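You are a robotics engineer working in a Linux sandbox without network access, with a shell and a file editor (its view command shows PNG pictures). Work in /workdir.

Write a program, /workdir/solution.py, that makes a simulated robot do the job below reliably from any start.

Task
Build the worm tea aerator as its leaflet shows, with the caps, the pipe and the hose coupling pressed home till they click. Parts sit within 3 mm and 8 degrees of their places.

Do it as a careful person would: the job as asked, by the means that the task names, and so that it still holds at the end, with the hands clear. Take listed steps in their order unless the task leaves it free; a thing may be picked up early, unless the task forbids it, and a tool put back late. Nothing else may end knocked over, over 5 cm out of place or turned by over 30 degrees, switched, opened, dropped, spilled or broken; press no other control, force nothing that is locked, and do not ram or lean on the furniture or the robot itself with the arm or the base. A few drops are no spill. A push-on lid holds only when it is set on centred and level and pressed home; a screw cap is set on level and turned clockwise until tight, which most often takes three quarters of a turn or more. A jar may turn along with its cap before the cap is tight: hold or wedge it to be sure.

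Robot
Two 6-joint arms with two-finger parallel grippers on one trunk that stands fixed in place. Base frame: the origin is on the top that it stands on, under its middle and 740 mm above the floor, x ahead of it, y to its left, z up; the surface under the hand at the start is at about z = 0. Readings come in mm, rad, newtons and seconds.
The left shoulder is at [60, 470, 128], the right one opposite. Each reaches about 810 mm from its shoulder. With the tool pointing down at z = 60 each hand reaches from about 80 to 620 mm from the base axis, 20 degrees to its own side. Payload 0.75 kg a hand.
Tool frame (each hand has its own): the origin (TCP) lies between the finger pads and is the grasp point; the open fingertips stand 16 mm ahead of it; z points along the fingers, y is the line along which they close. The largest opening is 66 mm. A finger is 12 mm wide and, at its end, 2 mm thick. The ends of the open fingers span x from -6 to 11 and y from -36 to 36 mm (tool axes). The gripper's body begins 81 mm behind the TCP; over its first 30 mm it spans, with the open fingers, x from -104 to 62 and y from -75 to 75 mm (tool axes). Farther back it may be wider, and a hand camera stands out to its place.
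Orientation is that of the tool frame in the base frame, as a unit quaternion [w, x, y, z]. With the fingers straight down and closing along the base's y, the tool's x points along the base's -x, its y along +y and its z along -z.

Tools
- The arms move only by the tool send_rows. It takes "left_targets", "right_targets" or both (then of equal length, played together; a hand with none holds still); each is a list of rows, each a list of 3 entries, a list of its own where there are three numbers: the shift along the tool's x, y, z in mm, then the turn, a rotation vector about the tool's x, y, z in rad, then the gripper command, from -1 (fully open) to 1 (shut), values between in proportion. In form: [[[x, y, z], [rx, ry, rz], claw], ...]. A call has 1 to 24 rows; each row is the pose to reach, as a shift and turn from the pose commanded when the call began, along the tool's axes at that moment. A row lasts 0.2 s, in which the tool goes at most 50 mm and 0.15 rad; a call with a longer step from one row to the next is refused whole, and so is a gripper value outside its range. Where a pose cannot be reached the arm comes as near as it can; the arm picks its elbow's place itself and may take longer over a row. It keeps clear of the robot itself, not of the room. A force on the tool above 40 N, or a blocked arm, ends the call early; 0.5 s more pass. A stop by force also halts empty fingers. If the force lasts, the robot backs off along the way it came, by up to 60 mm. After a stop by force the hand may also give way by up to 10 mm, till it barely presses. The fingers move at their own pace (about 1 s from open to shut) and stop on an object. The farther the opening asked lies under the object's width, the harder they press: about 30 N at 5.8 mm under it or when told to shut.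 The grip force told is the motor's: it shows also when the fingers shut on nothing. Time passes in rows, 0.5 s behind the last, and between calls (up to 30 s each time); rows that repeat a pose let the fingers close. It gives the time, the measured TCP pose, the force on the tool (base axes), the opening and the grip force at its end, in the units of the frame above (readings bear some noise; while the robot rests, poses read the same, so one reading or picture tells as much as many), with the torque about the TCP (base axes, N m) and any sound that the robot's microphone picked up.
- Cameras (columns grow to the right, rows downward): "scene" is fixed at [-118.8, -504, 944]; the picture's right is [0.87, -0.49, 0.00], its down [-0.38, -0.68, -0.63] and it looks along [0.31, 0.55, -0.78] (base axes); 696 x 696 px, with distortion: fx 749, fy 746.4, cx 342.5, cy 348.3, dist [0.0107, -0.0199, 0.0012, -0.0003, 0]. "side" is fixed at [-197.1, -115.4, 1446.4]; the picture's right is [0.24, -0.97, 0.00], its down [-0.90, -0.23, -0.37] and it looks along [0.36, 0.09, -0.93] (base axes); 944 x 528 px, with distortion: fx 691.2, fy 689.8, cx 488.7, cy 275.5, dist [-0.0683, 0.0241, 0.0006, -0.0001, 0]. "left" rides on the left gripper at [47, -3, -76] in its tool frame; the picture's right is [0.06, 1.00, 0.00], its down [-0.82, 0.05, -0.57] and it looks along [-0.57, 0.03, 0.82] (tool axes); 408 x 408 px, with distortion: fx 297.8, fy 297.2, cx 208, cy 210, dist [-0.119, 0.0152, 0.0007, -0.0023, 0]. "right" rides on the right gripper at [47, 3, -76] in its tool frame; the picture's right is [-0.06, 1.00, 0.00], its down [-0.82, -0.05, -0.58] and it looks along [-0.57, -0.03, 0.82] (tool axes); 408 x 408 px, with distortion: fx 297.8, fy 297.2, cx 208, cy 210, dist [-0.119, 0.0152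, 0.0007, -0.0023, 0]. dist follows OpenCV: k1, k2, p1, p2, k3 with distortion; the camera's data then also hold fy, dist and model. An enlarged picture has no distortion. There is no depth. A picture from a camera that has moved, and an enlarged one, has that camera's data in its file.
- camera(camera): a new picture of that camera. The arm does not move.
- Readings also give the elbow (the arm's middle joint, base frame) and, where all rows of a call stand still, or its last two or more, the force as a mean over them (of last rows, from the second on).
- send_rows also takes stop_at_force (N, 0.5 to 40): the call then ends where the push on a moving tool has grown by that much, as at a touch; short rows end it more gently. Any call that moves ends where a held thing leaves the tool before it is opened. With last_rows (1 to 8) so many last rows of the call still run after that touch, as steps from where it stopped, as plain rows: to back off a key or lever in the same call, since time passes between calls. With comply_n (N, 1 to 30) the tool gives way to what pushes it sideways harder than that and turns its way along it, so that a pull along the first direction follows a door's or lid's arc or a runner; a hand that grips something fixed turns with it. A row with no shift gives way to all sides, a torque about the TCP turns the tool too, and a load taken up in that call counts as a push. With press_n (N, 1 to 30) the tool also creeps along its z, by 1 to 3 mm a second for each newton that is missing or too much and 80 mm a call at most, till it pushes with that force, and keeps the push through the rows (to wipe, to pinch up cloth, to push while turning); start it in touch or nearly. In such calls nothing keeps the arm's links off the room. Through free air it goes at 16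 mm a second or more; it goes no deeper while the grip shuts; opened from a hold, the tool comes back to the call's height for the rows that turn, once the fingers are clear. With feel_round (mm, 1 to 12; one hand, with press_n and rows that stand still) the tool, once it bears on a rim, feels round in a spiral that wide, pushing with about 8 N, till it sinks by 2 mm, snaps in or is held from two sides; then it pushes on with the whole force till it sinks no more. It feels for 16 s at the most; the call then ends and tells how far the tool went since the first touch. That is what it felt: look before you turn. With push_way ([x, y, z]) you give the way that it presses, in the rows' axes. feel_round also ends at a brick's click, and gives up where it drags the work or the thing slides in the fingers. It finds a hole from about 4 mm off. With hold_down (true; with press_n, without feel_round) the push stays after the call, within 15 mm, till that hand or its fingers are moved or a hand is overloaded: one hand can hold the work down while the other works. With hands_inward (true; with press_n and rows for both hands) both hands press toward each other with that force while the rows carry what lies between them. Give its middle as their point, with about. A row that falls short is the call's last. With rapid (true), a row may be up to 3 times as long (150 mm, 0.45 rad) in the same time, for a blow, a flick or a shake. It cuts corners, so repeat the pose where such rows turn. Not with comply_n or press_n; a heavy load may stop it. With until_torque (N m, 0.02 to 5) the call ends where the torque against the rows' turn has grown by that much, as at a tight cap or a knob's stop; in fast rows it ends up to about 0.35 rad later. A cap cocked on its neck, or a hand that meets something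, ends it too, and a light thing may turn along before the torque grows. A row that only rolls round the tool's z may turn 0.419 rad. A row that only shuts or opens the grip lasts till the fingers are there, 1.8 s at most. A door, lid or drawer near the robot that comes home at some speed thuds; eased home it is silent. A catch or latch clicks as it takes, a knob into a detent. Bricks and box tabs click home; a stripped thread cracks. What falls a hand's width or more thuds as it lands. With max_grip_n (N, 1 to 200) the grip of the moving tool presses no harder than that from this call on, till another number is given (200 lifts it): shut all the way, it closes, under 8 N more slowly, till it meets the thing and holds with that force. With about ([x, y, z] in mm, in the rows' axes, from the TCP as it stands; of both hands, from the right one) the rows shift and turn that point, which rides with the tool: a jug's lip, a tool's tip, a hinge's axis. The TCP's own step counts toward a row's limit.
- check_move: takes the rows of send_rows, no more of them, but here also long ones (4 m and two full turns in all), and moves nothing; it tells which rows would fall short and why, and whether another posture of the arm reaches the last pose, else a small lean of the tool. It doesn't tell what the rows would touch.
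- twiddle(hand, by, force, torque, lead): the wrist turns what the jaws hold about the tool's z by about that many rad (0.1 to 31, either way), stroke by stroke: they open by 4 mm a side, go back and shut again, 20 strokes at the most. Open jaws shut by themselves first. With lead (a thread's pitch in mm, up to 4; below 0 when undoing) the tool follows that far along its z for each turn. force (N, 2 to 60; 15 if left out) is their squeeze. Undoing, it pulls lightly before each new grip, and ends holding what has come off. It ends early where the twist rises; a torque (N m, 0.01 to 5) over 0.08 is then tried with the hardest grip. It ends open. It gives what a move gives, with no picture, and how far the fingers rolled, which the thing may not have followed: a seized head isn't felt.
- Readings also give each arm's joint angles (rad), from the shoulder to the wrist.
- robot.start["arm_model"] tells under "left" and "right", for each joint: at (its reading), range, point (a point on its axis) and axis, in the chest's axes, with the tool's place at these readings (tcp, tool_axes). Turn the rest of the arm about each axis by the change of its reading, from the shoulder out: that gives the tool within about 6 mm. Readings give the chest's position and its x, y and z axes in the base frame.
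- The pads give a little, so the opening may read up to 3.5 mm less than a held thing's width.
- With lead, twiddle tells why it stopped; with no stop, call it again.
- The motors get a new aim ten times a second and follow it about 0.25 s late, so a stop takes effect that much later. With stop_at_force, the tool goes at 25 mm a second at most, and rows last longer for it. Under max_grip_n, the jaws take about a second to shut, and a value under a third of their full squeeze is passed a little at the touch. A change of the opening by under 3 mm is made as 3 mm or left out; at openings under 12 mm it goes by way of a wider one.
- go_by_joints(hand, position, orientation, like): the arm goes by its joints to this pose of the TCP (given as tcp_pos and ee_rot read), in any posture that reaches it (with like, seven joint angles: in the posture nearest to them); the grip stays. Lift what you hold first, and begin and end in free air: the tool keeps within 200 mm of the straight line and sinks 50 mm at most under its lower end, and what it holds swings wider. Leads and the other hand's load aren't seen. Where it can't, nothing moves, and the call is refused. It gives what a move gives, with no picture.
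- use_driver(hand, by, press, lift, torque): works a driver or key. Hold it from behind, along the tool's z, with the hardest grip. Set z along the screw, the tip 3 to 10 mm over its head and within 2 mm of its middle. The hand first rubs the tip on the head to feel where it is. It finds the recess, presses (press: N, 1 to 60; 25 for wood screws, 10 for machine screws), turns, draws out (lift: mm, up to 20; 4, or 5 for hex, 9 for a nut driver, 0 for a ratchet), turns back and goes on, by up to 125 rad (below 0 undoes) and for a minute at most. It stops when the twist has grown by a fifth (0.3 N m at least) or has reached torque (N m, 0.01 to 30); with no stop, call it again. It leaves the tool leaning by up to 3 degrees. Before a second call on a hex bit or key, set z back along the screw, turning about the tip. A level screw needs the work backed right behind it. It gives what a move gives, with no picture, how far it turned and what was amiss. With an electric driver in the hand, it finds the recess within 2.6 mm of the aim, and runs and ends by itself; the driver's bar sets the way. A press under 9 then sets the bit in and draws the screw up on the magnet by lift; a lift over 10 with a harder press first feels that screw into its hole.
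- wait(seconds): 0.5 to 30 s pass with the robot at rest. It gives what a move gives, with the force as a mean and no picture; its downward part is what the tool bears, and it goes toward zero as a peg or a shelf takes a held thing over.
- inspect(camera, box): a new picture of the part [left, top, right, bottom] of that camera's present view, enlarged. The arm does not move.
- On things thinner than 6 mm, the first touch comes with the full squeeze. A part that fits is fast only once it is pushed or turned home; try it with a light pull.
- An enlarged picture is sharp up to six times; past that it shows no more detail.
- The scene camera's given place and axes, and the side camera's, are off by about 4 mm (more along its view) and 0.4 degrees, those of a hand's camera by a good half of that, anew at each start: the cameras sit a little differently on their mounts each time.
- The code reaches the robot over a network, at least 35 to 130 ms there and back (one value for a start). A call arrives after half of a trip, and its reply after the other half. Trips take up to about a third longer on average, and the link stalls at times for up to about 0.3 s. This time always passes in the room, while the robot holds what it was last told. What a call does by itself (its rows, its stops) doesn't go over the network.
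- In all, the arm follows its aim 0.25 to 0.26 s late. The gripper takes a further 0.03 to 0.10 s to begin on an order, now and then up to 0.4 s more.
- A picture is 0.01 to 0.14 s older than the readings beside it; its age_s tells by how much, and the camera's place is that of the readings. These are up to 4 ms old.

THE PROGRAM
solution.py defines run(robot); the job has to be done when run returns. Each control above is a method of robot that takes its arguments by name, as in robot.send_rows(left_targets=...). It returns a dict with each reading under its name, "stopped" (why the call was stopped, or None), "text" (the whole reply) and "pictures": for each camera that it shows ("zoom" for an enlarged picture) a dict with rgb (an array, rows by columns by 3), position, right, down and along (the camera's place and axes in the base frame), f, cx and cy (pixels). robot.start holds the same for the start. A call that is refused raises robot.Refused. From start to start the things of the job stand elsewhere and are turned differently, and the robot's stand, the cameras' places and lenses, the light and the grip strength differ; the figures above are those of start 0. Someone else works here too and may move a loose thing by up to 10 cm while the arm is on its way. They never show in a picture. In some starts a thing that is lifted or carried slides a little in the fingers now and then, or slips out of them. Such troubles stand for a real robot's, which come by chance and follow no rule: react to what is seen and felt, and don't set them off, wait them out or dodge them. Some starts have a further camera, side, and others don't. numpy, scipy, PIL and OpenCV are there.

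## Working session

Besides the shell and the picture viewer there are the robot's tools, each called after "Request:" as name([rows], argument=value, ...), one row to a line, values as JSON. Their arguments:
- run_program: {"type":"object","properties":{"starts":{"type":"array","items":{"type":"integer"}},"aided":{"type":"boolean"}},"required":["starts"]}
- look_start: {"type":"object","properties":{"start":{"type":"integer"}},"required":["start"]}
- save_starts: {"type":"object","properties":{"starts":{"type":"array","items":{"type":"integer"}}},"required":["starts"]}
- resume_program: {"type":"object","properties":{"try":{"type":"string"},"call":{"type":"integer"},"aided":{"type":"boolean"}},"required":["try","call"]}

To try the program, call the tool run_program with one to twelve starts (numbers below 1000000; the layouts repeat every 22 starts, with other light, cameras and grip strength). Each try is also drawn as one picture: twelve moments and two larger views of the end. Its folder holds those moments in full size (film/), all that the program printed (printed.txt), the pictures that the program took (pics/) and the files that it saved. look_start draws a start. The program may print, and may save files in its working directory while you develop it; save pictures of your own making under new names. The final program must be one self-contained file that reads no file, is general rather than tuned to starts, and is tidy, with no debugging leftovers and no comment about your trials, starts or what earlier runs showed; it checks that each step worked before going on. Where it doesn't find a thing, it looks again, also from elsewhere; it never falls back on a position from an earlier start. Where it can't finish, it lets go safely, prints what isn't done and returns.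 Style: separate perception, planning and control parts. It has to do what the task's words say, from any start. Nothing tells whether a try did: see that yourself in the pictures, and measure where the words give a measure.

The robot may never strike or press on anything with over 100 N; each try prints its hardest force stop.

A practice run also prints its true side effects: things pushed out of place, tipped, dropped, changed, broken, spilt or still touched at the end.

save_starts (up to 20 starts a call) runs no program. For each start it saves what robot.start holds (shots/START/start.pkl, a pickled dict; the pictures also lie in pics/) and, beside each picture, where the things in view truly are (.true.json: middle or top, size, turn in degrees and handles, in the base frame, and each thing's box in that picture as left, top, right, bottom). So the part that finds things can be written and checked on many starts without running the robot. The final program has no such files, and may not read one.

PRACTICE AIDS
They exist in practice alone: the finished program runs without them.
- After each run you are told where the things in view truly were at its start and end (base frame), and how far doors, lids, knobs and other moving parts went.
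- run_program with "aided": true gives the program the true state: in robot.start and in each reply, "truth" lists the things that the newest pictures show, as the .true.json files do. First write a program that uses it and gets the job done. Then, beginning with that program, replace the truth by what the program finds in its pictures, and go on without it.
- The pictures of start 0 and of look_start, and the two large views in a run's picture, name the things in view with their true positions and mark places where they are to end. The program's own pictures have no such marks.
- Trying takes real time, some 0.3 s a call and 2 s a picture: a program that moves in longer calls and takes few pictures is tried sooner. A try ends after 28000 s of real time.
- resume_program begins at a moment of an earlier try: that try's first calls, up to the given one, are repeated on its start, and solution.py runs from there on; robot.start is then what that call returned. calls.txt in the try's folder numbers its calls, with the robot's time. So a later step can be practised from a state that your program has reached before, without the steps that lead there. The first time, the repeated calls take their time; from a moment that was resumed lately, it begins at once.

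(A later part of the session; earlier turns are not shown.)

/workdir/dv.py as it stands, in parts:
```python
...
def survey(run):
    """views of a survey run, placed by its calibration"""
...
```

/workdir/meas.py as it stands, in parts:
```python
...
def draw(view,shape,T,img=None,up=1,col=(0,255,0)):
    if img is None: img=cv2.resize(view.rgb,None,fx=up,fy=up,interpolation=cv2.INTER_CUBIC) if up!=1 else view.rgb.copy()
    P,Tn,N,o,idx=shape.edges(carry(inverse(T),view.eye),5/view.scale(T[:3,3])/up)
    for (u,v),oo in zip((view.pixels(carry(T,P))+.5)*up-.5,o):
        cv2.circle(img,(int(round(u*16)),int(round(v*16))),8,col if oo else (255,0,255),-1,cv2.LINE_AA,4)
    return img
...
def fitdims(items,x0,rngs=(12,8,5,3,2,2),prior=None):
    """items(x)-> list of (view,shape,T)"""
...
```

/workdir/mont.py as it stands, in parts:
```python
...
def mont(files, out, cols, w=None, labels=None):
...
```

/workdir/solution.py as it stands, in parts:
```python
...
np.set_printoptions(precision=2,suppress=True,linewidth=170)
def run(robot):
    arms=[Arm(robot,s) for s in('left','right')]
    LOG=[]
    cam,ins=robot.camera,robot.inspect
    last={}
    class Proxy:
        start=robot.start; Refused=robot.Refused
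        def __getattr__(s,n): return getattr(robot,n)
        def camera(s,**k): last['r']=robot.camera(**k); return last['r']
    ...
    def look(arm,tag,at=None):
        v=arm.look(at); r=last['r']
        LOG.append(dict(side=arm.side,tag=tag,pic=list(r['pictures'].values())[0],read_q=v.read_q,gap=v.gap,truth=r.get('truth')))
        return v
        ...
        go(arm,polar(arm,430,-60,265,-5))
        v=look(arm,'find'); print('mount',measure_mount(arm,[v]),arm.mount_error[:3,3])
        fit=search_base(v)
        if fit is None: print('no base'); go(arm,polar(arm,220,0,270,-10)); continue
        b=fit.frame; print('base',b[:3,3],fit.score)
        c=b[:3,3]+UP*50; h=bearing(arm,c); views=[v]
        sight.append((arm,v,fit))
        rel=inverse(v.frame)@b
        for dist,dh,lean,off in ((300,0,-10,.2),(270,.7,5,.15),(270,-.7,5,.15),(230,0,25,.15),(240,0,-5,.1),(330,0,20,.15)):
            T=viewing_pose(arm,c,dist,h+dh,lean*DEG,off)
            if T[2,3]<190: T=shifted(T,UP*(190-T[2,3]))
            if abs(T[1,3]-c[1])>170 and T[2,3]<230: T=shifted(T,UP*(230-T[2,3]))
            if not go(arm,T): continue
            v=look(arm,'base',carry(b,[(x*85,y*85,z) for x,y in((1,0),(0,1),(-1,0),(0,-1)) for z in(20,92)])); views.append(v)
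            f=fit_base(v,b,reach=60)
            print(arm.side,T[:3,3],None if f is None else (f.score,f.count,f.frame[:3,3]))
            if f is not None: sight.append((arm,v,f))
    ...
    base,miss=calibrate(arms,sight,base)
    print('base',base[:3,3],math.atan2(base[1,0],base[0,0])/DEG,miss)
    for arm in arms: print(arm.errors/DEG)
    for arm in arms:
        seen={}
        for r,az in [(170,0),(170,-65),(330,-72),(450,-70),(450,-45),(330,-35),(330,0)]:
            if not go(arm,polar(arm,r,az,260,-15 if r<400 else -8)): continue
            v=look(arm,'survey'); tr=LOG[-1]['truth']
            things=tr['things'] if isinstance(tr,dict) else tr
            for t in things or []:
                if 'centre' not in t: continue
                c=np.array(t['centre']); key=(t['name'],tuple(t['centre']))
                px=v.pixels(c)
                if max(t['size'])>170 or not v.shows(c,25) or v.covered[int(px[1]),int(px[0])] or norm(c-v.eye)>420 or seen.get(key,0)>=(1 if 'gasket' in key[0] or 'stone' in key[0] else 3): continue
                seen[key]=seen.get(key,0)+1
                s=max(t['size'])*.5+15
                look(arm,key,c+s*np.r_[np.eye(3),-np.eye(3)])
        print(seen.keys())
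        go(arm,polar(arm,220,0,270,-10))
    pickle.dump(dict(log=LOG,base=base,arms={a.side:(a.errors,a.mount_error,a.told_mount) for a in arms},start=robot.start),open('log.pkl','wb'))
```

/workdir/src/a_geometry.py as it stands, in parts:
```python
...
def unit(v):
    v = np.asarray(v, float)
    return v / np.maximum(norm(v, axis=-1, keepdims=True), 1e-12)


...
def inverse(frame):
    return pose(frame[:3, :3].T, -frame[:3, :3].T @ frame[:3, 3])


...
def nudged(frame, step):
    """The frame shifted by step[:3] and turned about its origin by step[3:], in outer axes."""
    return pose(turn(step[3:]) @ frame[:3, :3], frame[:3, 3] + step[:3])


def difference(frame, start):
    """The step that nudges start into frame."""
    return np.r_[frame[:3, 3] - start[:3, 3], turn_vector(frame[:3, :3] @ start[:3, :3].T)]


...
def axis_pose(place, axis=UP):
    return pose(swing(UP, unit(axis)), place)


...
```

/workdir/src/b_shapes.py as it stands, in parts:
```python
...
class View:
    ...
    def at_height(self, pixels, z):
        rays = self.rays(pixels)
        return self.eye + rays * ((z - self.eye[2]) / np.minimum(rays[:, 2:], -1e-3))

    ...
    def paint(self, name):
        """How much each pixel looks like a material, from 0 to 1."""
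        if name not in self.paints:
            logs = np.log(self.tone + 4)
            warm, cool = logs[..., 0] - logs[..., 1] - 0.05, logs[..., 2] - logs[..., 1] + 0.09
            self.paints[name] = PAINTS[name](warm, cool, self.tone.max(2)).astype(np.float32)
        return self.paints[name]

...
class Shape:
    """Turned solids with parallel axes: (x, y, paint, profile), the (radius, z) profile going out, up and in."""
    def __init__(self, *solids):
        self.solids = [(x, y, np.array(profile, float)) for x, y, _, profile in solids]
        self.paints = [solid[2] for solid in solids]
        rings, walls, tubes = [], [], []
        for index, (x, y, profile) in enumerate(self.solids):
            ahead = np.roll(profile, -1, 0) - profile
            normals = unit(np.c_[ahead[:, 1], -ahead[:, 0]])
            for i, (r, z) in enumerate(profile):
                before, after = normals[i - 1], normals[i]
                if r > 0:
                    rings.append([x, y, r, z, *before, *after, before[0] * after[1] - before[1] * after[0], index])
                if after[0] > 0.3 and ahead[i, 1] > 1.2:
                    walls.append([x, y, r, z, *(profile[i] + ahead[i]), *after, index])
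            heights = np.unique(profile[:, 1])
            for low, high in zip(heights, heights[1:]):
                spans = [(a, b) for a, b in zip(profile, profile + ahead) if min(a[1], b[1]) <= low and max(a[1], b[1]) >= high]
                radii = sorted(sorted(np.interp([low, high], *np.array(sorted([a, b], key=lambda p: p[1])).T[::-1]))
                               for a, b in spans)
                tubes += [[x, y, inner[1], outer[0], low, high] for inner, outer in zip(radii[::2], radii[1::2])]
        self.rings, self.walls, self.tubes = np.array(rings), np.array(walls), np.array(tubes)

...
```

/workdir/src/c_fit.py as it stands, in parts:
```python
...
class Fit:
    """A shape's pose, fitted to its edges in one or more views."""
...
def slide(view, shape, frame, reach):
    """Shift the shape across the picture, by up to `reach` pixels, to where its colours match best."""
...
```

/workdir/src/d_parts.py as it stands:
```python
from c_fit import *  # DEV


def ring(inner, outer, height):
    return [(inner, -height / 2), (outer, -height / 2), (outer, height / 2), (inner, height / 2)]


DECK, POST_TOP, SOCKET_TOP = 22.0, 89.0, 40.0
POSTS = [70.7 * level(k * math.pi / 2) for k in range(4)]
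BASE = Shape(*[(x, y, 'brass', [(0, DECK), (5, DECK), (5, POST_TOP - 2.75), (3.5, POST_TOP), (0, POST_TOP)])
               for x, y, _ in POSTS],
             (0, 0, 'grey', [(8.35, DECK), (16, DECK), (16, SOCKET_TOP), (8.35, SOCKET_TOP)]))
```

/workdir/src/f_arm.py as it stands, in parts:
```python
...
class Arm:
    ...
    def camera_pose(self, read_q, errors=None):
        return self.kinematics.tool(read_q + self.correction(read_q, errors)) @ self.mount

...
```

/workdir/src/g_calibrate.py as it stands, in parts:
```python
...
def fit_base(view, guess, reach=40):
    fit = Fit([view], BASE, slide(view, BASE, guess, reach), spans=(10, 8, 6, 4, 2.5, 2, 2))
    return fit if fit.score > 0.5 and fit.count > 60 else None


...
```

View /workdir/tmp/m.png

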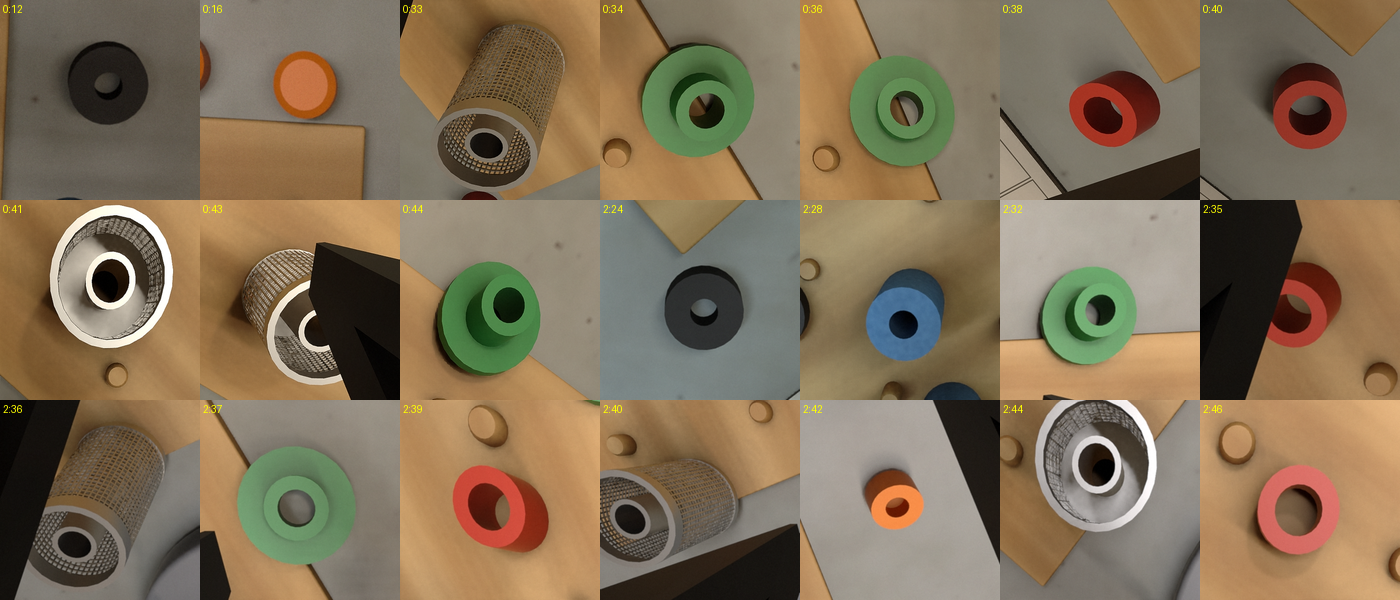

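```bash
cd /workdir; cat > prof.py <<'E'
from meas import *
import sys
S={r:survey('007_start%d'%r)[0] for r in(0,2)}
def groups(name):
    G={}
    for r,V in S.items():
        for v in V:
            if isinstance(v.tag,tuple) and name in v.tag[0]: G.setdefault((r,v.tag[1]),[]).append(v)
    return G
def fit(name,paint,prof,p0,axis=UP,only=None,show=None):
    out=[]
    for (r,c),vs in groups(name).items():
        if only and (r,c[0]) not in only: continue
        sh=Shape((0,0,paint,prof(p0)))
        ax=axis if not callable(axis) else axis(r,c)
        Ts=[Fit([v],sh,slide(v,sh,axis_pose(c,ax),40),spans=(20,14,10,6,4)).frame for v in vs]
        def items(x):
            sh=Shape((0,0,paint,prof(x[:len(p0)])))
            return [(v,sh,nudged(T,np.r_[x[len(p0)+5*i:][:3],x[len(p0)+5*i+3:][:2]*.03,0])) for i,(v,T) in enumerate(zip(vs,Ts))]
        x0=np.r_[p0,np.zeros(5*len(vs))]
        x,e=fitdims(items,x0,rngs=(8,5,3,2),prior=np.r_[np.ones(len(p0))*.3,np.ones(5*len(vs))*.1])
        print(name,r,c,x[:len(p0)],round(e,2),[it[2][:3,3]-c for it in items(x)])
        if show is not None: show+= [draw(*it) for it in items(x)]
if __name__=='__main__':
    ims=[]
    fit('gasket','black',lambda p:ring(p[0],16,p[1]),[5.5,12],only=[(0,288),(2,437),(2,322)],show=ims)
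    fit('air stone','blue',lambda p:ring(p[0],14.5,p[1]),[5.5,45],only=[(0,408),(2,350),(2,322)],show=ims)
    fit('collar','red',lambda p:ring(p[0],15,p[1]),[8.7,22],show=ims)
    fit('cap','orange',lambda p:[(0,-8.5),(12,-8.5),(12,8.5-p[0]),(12-p[1],8.5),(0,8.5)],[2,2],only=[(0,201),(0,226),(2,225)],show=ims)
    fit('cap','orange',lambda p:[(0,-8.5+p[1]),(p[0],-8.5+p[1]),(p[0],-8.5),(12,-8.5),(12,6.5),(10,8.5),(0,8.5)],[5.2,10],axis=-UP,only=[(2,171)],show=ims)
    fit('lid','green',lambda p:[(p[0],-10),(28.5,-10),(28.5,-10+p[1]),(p[2],-10+p[1]),(p[2],p[3]),(p[0],p[3])],[8.7,4,14,10],axis=unit([-.3,0,1]),show=ims)
    mont(ims,'tmp/m.png',7,200)
E
time python prof.py
```

```text
gasket 0 (288.0, 501.0, 6.0) [ 5.62 11.58] 0.12 [array([-7.79,  1.57, -2.48])]
gasket 2 (322.0, 397.0, 6.0) [ 5.63 11.78] 0.08 [array([ 3.24,  0.93, -3.05])]
gasket 2 (437.0, 112.0, 6.0) [ 5.62 11.67] 0.09 [array([ 3.34, -0.16, -5.16])]
air stone 0 (408.0, 496.0, 23.0) [ 5.52 45.27] 0.09 [array([-6.78,  2.43, -3.76])]
air stone 2 (322.0, 315.0, 32.0) [ 5.51 67.31] 0.09 [array([  4.89,   0.44, -14.76])]
air stone 2 (350.0, 239.0, 32.0) [ 5.56 45.14] 0.08 [array([ 3.8 , -0.42, -4.46])]
collar 0 (434.0, -76.0, 11.0) [ 8.71 21.99] 0.08 [array([-0.54,  3.63, -5.49]), array([-0.14,  4.33, -5.03])]
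collar 2 (281.0, -287.0, 20.0) [ 8.7  22.04] 0.1 [array([ 3.19, -0.45, -3.14]), array([ 3.77, -1.11, -3.9 ]), array([ 1.6 ,  0.14, -2.93])]
cap 0 (201.0, 436.0, 9.0) [2.   2.55] 0.09 [array([-7.32,  0.68, -5.03])]
cap 0 (226.0, 317.0, 18.0) [3.05 2.96] 0.13 [array([-6.42,  0.3 , -3.84])]
cap 2 (225.0, 255.0, 18.0) [2.04 2.65] 0.17 [array([ 4.07, -1.92, -6.06])]
cap 2 (171.0, 145.0, 9.0) [5.37 8.86] 0.08 [array([ 3.37, -2.83, -4.34]), array([ 1.72, -0.08, -6.59])]Traceback (most recent call last):
  File "/workdir/prof.py", line 31, in <module>
    fit('lid','green',lambda p:[(p[0],-10),(28.5,-10),(28.5,-10+p[1]),(p[2],-10+p[1]),(p[2],p[3]),(p[0],p[3])],[8.7,4,14,10],axis=unit([-.3,0,1]),show=ims)
    ~~~^^^^^^^^^^^^^^^^^^^^^^^^^^^^^^^^^^^^^^^^^^^^^^^^^^^^^^^^^^^^^^^^^^^^^^^^^^^^^^^^^^^^^^^^^^^^^^^^^^^^^^^^^^^^^^^^^^^^^^^^^^^^^^^^^^^^^^^^^^^^^^^^^^^^
  File "/workdir/prof.py", line 21, in fit
    x,e=fitdims(items,x0,rngs=(8,5,3,2),prior=np.r_[np.ones(len(p0))*.3,np.ones(5*len(vs))*.1])
        ~~~~~~~^^^^^^^^^^^^^^^^^^^^^^^^^^^^^^^^^^^^^^^^^^^^^^^^^^^^^^^^^^^^^^^^^^^^^^^^^^^^^^^^
  File "/workdir/meas.py", line 40, in fitdims
    r=least_squares(res,x,jac,loss='cauchy',f_scale=rng/4,max_nfev=4); x=r.x
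    return func(*args, **kwargs)
    result = trf(vector_fun.fun, vector_fun.jac, x0, f0, J0, lb, ub, ftol, xtol,
                 gtol, max_nfev, x_scale, loss_function, tr_solver,
                 tr_options.copy(), verbose, callback=callback_wrapped)
    return trf_no_bounds(
        fun, jac, x0, f0, J0, ftol, xtol, gtol, max_nfev, x_scale,
        loss_function, tr_solver, tr_options, verbose, callback=callback)
    J = jac(x)
    self._update_jac()
    ~~~~~~~~~~~~~~~~^^
    self.J = self.jac_wrapped(xp_copy(self.x), f0=self.f)
             ~~~~~~~~~~~~~~~~^^^^^^^^^^^^^^^^^^^^^^^^^^^^
    J = self.jac(x)
    return self.f(x, *self.args, **self.kwargs)
           ~~~~~~^^^^^^^^^^^^^^^^^^^^^^^^^^^^^^
  File "/workdir/meas.py", line 39, in jac
    return np.array([(res(xx+e*.1)-res(xx-e*.1))/.2 for e in np.eye(len(xx))]).T
                      ~~~^^^^^^^^^
  File "/workdir/meas.py", line 31, in res
    P,Tn,*_=s.edges(carry(inverse(T),v.eye),2/v.scale(T[:3,3]))
            ~~~~~~~^^^^^^^^^^^^^^^^^^^^^^^^^^^^^^^^^^^^^^^^^^^^
  File "/workdir/src/b_shapes.py", line 153, in edges
    found = found[~self.blocks(found[:, :3] + found[:, 6:9] * 0.1, eye)]
                   ~~~~~~~~~~~^^^^^^^^^^^^^^^^^^^^^^^^^^^^^^^^^^^^^^^^^
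  File "/workdir/src/b_shapes.py", line 113, in blocks
    x, y, inner, outer, low, high = self.tubes.T
    ^^^^^^^^^^^^^^^^^^^^^^^^^^^^^
ValueError: not enough values to unpack (expected 6, got 0)

real	0m6.209s
user	0m7.233s
sys	0m0.365s
```

```bash
cd /workdir; cat > cal3.py <<'E'
from meas import *
from g_calibrate import *
SH={'gasket':Shape((0,0,'black',ring(5.6,16,12))),'air stone':Shape((0,0,'blue',ring(5.55,14.5,45))),'collar':Shape((0,0,'red',ring(8.7,15,22))),'cap':Shape((0,0,'orange',[(0,-8.5),(12,-8.5),(12,6.3),(9.4,8.5),(0,8.5)]))}
for r in(0,2):
    V,arms,base=survey('007_start%d'%r)
    obs=[]
    for v in V:
        if v.tag in('base',):
            f=fit_base(v,base,20)
            if f: obs.append((v,f,None))
        elif isinstance(v.tag,tuple):
            k=[k for k in SH if k in v.tag[0]]
            if not k: continue
            c=np.array(v.tag[1]); c[2]=c[2]-(.5 if k[0] in('cap','air stone') else 0)
            f=Fit([v],SH[k[0]],slide(v,SH[k[0]],axis_pose(c),60),spans=(20,14,10,6,4,2.5,2))
            if f.score>.7 and f.frame[2,2]>.99: obs.append((v,f,c))
    def res(x,show=False):
        out=[x[:18]/np.tile(np.r_[np.array([1,1,1,2,2,2,.03,.05,.4])*DEG],2)]
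        for v,f,c in obs:
            a=arms[v.side]; cam=a.camera_pose(v.read_q,x[:9] if v.side=='left' else x[9:18])
            T=cam@inverse(f.seen_from)@f.frame
            if c is None: d=difference(T,nudged(base,np.r_[x[18:21],0,0,x[21]])); out.append(d*[2,2,1.5,300,300,300])
            else:
                d=T[:3,3]-c; out.append(d@cam[:3,:3]*[2,2,.7])
            if show: print(v.side,v.tag,out[-1])
        return np.concatenate(out)
    x=least_squares(res,np.zeros(22),x_scale=np.r_[np.ones(18)*.01,1,1,1,.01],loss='soft_l1').x
    res(x,r==2); print(x[:9]/DEG,x[9:18]/DEG,base[:3,3]+x[18:21],x[21]/DEG+math.atan2(base[1,0],base[0,0])/DEG)
E
python cal3.py
```

```text
[ 0.95  1.67 -2.02 -0.97  3.06  0.2  -0.07  0.02  0.72] [ 0.77 -0.27  0.03 -1.87 -0.79  0.42  0.02 -0.    0.64] [324.81  57.41   4.57] 45.169213640252785
left base [ 0.46  1.58  1.    0.55 -1.17 -0.31]
left base [-1.78 -0.11  0.54 -1.49  1.97 -0.57]
left base [ 0.01 -0.34 -0.26 -0.4   0.21 -0.44]
left base [-0.41 -0.66  0.46 -0.61  0.14 -0.5 ]
left base [ 0.49  0.32 -0.81 -0.88  0.41 -0.23]
right base [0.66 0.82 0.19 1.21 0.93 0.31]
right base [-0.75 -0.87 -0.17 -0.73 -1.37  0.19]
right base [-0.05  0.36 -0.64  0.8   0.3   0.44]
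right base [ 0.01 -0.32  0.3  -0.24 -0.57  0.57]
right base [ 0.53 -0.19 -0.55  0.61  0.13  0.55]
left ('rubber gasket', (322.0, 397.0, 6.0)) [-0.48  0.43 -0.13]
left ('air stone', (432.0, 379.0, 23.0)) [-0.71  0.99  0.1 ]
left ('stone cap', (269.0, 393.0, 9.0)) [-0.5  -0.12  1.42]
left ('rubber gasket', (321.0, 185.0, 15.0)) [3.18 1.36 0.86]
left ('stone cap', (225.0, 255.0, 18.0)) [ 3.18 -0.13  1.38]
left ('rubber gasket', (437.0, 112.0, 6.0)) [-0.45 -1.94  0.19]
left ('air stone', (403.0, 227.0, 32.0)) [ 1.13 -3.37  0.83]
left ('air stone', (350.0, 239.0, 32.0)) [ 0.2   1.27 -0.97]
left ('stone cap', (274.0, 312.0, 18.0)) [ 0.01 -1.33  0.33]
right ('spacer collar', (281.0, -287.0, 20.0)) [-3.75 -0.8  -0.6 ]
right ('spacer collar', (281.0, -287.0, 20.0)) [ 2.84  2.05 -0.78]
[-0.4   0.37 -0.45  0.42  0.11 -2.54 -0.01 -0.    0.49] [ 1.09  0.03 -0.27 -1.52 -0.49 -0.19  0.02 -0.01  0.48] [323.95 -39.7    4.61] 44.99403025878017
```

```bash
cd /workdir; sed -i 's/DECK, POST_TOP, SOCKET_TOP = 22.0, 89.0, 40.0/DECK, POST_TOP, SOCKET_TOP = 26.5, 93.5, 44.5/' src/d_parts.py
cat > prof2.py <<'E'
from prof import *
def multi(name,paint,prof,p0,axes,pr=.3):
    ims=[]
    for (r,c),vs in groups(name).items():
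        sh=Shape((0,0,paint,prof(p0))); its=[]
        for v in vs:
            if v.side!='right': continue
            fs=[Fit([v],sh,slide(v,sh,axis_pose(np.array(c)+[0,0,-4],unit(a)),60) if paint!='grey' else axis_pose(np.array(c)+off[r],unit(a)),spans=(24,18,14,10,6,4,3)) for a in axes]
            f=max(fs,key=lambda f:f.score); its.append((v,f.frame)); print(r,f.score,f.frame[:3,2],f.frame[:3,3]-c)
        def items(x):
            sh=Shape((0,0,paint,prof(x[:len(p0)])))
            return [(v,sh,nudged(T,np.r_[x[len(p0)+5*i:][:3],x[len(p0)+5*i+3:][:2]*.03,0])) for i,(v,T) in enumerate(its)]
        x0=np.r_[p0,np.zeros(5*len(its))]
        x,e=fitdims(items,x0,rngs=(6,4,3,2),prior=np.r_[np.ones(len(p0))*pr,np.ones(5*len(its))*.1])
        print(name,r,x[:len(p0)],round(e,2)); ims+=[draw(*it) for it in items(x)]
    return ims
off={0:[-2,3,-4.5],2:[3,0,-4]}
ims=multi('lid','green',lambda p:[(p[0],-10),(28.5,-10),(28.5,-10+p[1]),(p[2],-10+p[1]),(p[2],p[3]),(p[0],p[3])],[8.7,4,14,10],[(0,0,1),(-.3,0,1)],1)[:6]
ims+=multi('basket','grey',lambda p:[(p[0],-40),(28,-40),(28,40),(p[1],40),(p[1],-37),(p[2],-37),(p[2],p[3]),(p[0],p[3])],[8.7,24.5,12,40],[(0,0,1)],1)
mont(ims,'tmp/m.png',4,330)
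E
python prof2.py
```

```text
0 0.42971890764211607 [-0.32 -0.01  0.95] [ 0.66  2.6  -4.99]
0 0.6357243507033669 [-0.31  0.01  0.95] [-0.18  1.29 -3.73]
0 0.4944238212395054 [-0.3  -0.01  0.95] [ 1.    1.88 -1.81]Traceback (most recent call last):
  File "/workdir/prof2.py", line 18, in <module>
    ims=multi('lid','green',lambda p:[(p[0],-10),(28.5,-10),(28.5,-10+p[1]),(p[2],-10+p[1]),(p[2],p[3]),(p[0],p[3])],[8.7,4,14,10],[(0,0,1),(-.3,0,1)],1)[:6]
        ~~~~~^^^^^^^^^^^^^^^^^^^^^^^^^^^^^^^^^^^^^^^^^^^^^^^^^^^^^^^^^^^^^^^^^^^^^^^^^^^^^^^^^^^^^^^^^^^^^^^^^^^^^^^^^^^^^^^^^^^^^^^^^^^^^^^^^^^^^^^^^^^^
  File "/workdir/prof2.py", line 14, in multi
    x,e=fitdims(items,x0,rngs=(6,4,3,2),prior=np.r_[np.ones(len(p0))*pr,np.ones(5*len(its))*.1])
        ~~~~~~~^^^^^^^^^^^^^^^^^^^^^^^^^^^^^^^^^^^^^^^^^^^^^^^^^^^^^^^^^^^^^^^^^^^^^^^^^^^^^^^^^
  File "/workdir/meas.py", line 40, in fitdims
    r=least_squares(res,x,jac,loss='cauchy',f_scale=rng/4,max_nfev=4); x=r.x
    return func(*args, **kwargs)
    result = trf(vector_fun.fun, vector_fun.jac, x0, f0, J0, lb, ub, ftol, xtol,
                 gtol, max_nfev, x_scale, loss_function, tr_solver,
                 tr_options.copy(), verbose, callback=callback_wrapped)
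    return trf_no_bounds(
        fun, jac, x0, f0, J0, ftol, xtol, gtol, max_nfev, x_scale,
        loss_function, tr_solver, tr_options, verbose, callback=callback)
    J = jac(x)
    self._update_jac()
    ~~~~~~~~~~~~~~~~^^
    self.J = self.jac_wrapped(xp_copy(self.x), f0=self.f)
             ~~~~~~~~~~~~~~~~^^^^^^^^^^^^^^^^^^^^^^^^^^^^
    J = self.jac(x)
    return self.f(x, *self.args, **self.kwargs)
           ~~~~~~^^^^^^^^^^^^^^^^^^^^^^^^^^^^^^
  File "/workdir/meas.py", line 39, in jac
    return np.array([(res(xx+e*.1)-res(xx-e*.1))/.2 for e in np.eye(len(xx))]).T
                      ~~~^^^^^^^^^
  File "/workdir/meas.py", line 31, in res
    P,Tn,*_=s.edges(carry(inverse(T),v.eye),2/v.scale(T[:3,3]))
            ~~~~~~~^^^^^^^^^^^^^^^^^^^^^^^^^^^^^^^^^^^^^^^^^^^^
  File "/workdir/src/b_shapes.py", line 153, in edges
    found = found[~self.blocks(found[:, :3] + found[:, 6:9] * 0.1, eye)]
                   ~~~~~~~~~~~^^^^^^^^^^^^^^^^^^^^^^^^^^^^^^^^^^^^^^^^^
  File "/workdir/src/b_shapes.py", line 113, in blocks
    x, y, inner, outer, low, high = self.tubes.T
    ^^^^^^^^^^^^^^^^^^^^^^^^^^^^^
ValueError: not enough values to unpack (expected 6, got 0)
```

View /workdir/tmp/m.png

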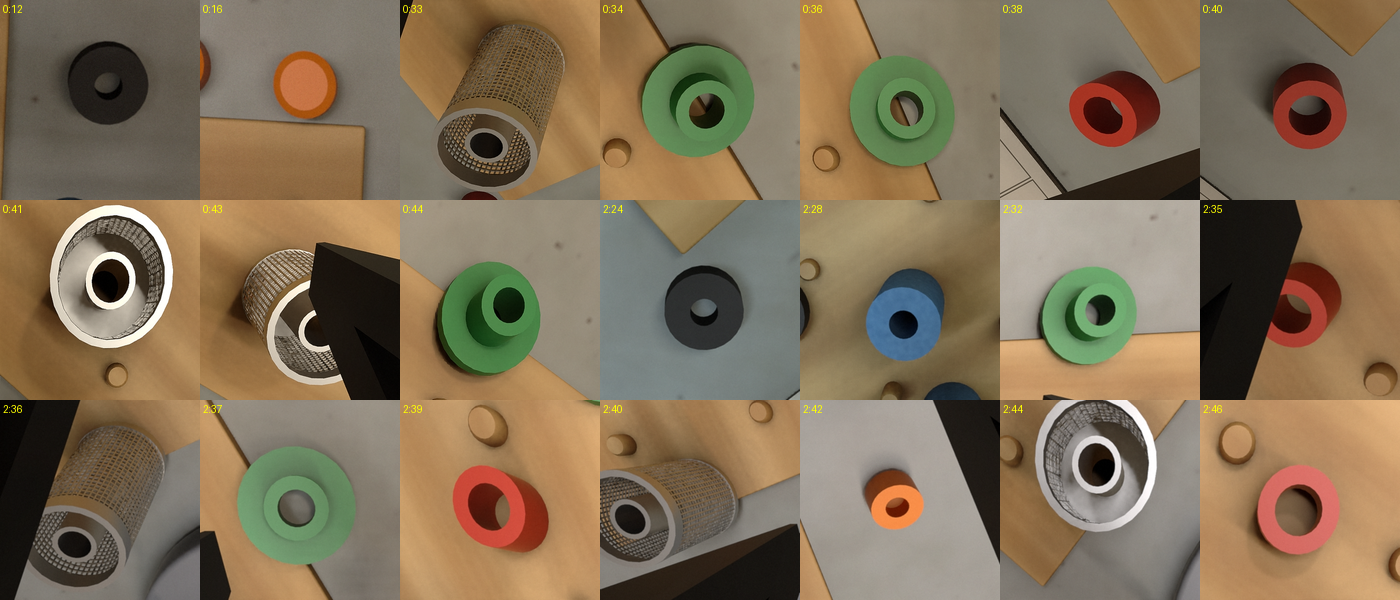

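```bash
cd /workdir; python - <<'E'
s=open('src/b_shapes.py').read()
s=s.replace("""                spans = [(a, b) for a, b in zip(profile, profile + ahead) if min(a[1], b[1]) <= low and max(a[1], b[1]) >= high]
""","""                spans = [(a, b) for a, b in zip(profile, np.roll(profile, -1, 0))
                         if min(a[1], b[1]) <= low and max(a[1], b[1]) >= high]
""")
open('src/b_shapes.py','w').write(s)
E
python prof2.py 2>&1 | tail -20
```

```text
0 0.4944238212395054 [-0.3  -0.01  0.95] [ 1.    1.88 -1.81]
lid 0 [ 8.71  5.06 15.01 10.17] 0.13
2 0.5525174062483033 [-0.22 -0.01  0.98] [ 2.56  0.29 -2.36]
2 0.626364677685334 [-0.27 -0.04  0.96] [ 2.48 -1.28 -2.26]
lid 2 [ 8.65  4.79 14.97 10.25] 0.14
0 0.53317074622263 [-0.01 -0.01  1.  ] [ 5.9   7.54 -9.89]
0 0.48267163972092325 [ 0.03 -0.03  1.  ] [-0.34  4.53 -4.18]
0 0.5336239477785416 [0.02 0.01 1.  ] [  2.58   9.86 -23.48]
basket 0 [ 8.71 24.4  11.53 39.63] 0.33
0 0.08064457266015561 [-0.02 -0.03  1.  ] [ 2.54  4.62 -1.64]
0 0.09806904939656244 [0.05 0.06 1.  ] [-4.16  4.52 -5.24]
0 0.08380529277971013 [ 0.04 -0.01  1.  ] [-0.9   2.65 -1.16]
basket 0 [ 8.54 24.43 11.89 40.33] 0.32
2 0.11872804026154321 [-0.08 -0.11  0.99] [ 6.44  5.03 -7.38]
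2 0.10736635126876115 [-0.07 -0.01  1.  ] [4.38 2.54 0.76]
basket 2 [ 9.11 24.89 12.26 41.33] 0.3
2 0.5347779647036741 [-0.01 -0.    1.  ] [ 10.47   4.67 -11.27]
2 0.38297969361490075 [ 0.01 -0.01  1.  ] [ 14.78  -0.66 -21.96]
2 0.4121339392010518 [0.01 0.06 1.  ] [ 2.59 -1.63 -4.72]
basket 2 [ 8.68 24.27 11.58 39.  ] 0.31
```

View /workdir/tmp/m.png

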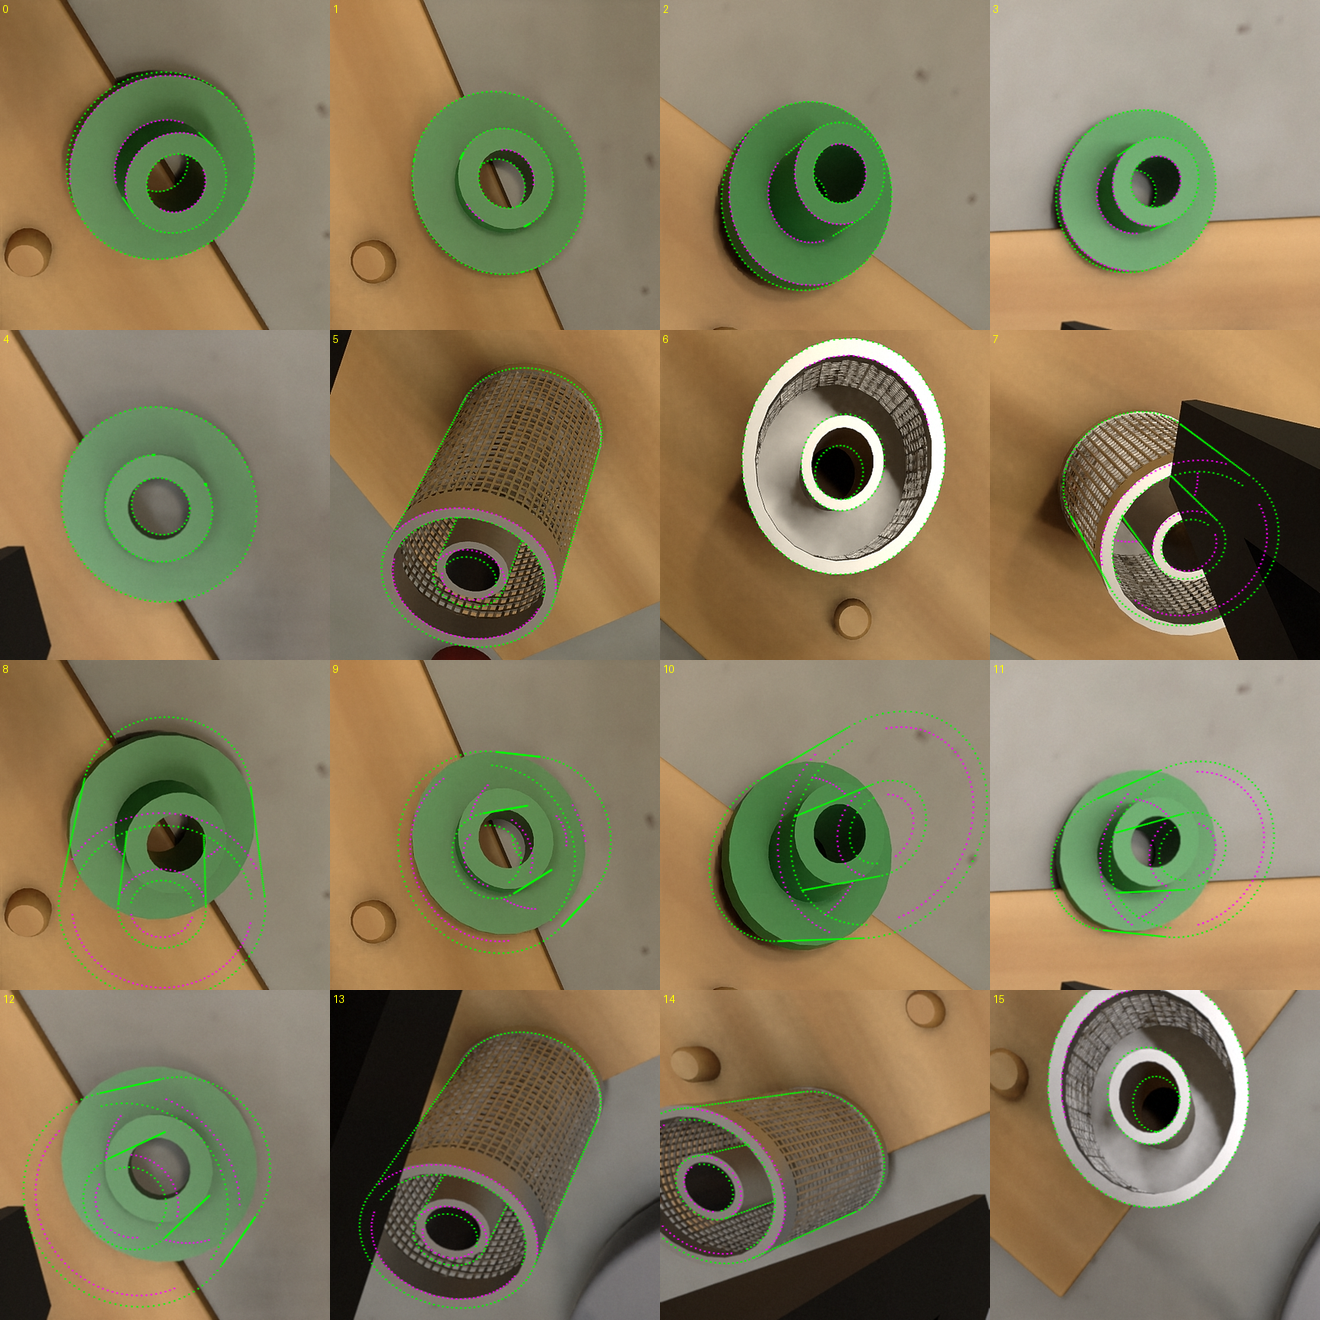

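```bash
cd /workdir
python - <<'E'
s=open('solution.py').read()
s=s.replace("def run(robot):","def print(*a): pass\ndef run(robot):")
s=s.replace("((300,0,-10,.2),","((300,0,0,.2),")
s=s.replace("""            things=tr['things']""","""            if arm.side=='right':
                m=((v.paint('brass')*(1-v.covered))>.4).astype(np.uint8)
                n,lab,st,ce=cv2.connectedComponentsWithStats(m)
                for i in sorted(range(1,n),key=lambda i:-st[i,4])[:6]:
                    p=v.at_height(ce[i],12)[0]
                    if 120<st[i,4]<1500 and norm(p-base[:3,3])>190 or 120<st[i,4]<1500 and norm(p-base[:3,3])>110 and v.eye[2]>0 and norm((v.eye-p)[:2])<120:
                        if p[0]<500 and p[1]<-40 and norm(p-v.eye)<450: look(arm,('brass',tuple(p.round())),p+40*np.r_[np.eye(3),-np.eye(3)])
            things=tr['things']""")
s=s.replace("(1 if 'gasket' in key[0] or 'stone' in key[0] else 3)","(1 if 'gasket' in key[0] or 'stone' in key[0] else 2)")
open('solution.py','w').write(s)
E
```

```text
(no output)
```

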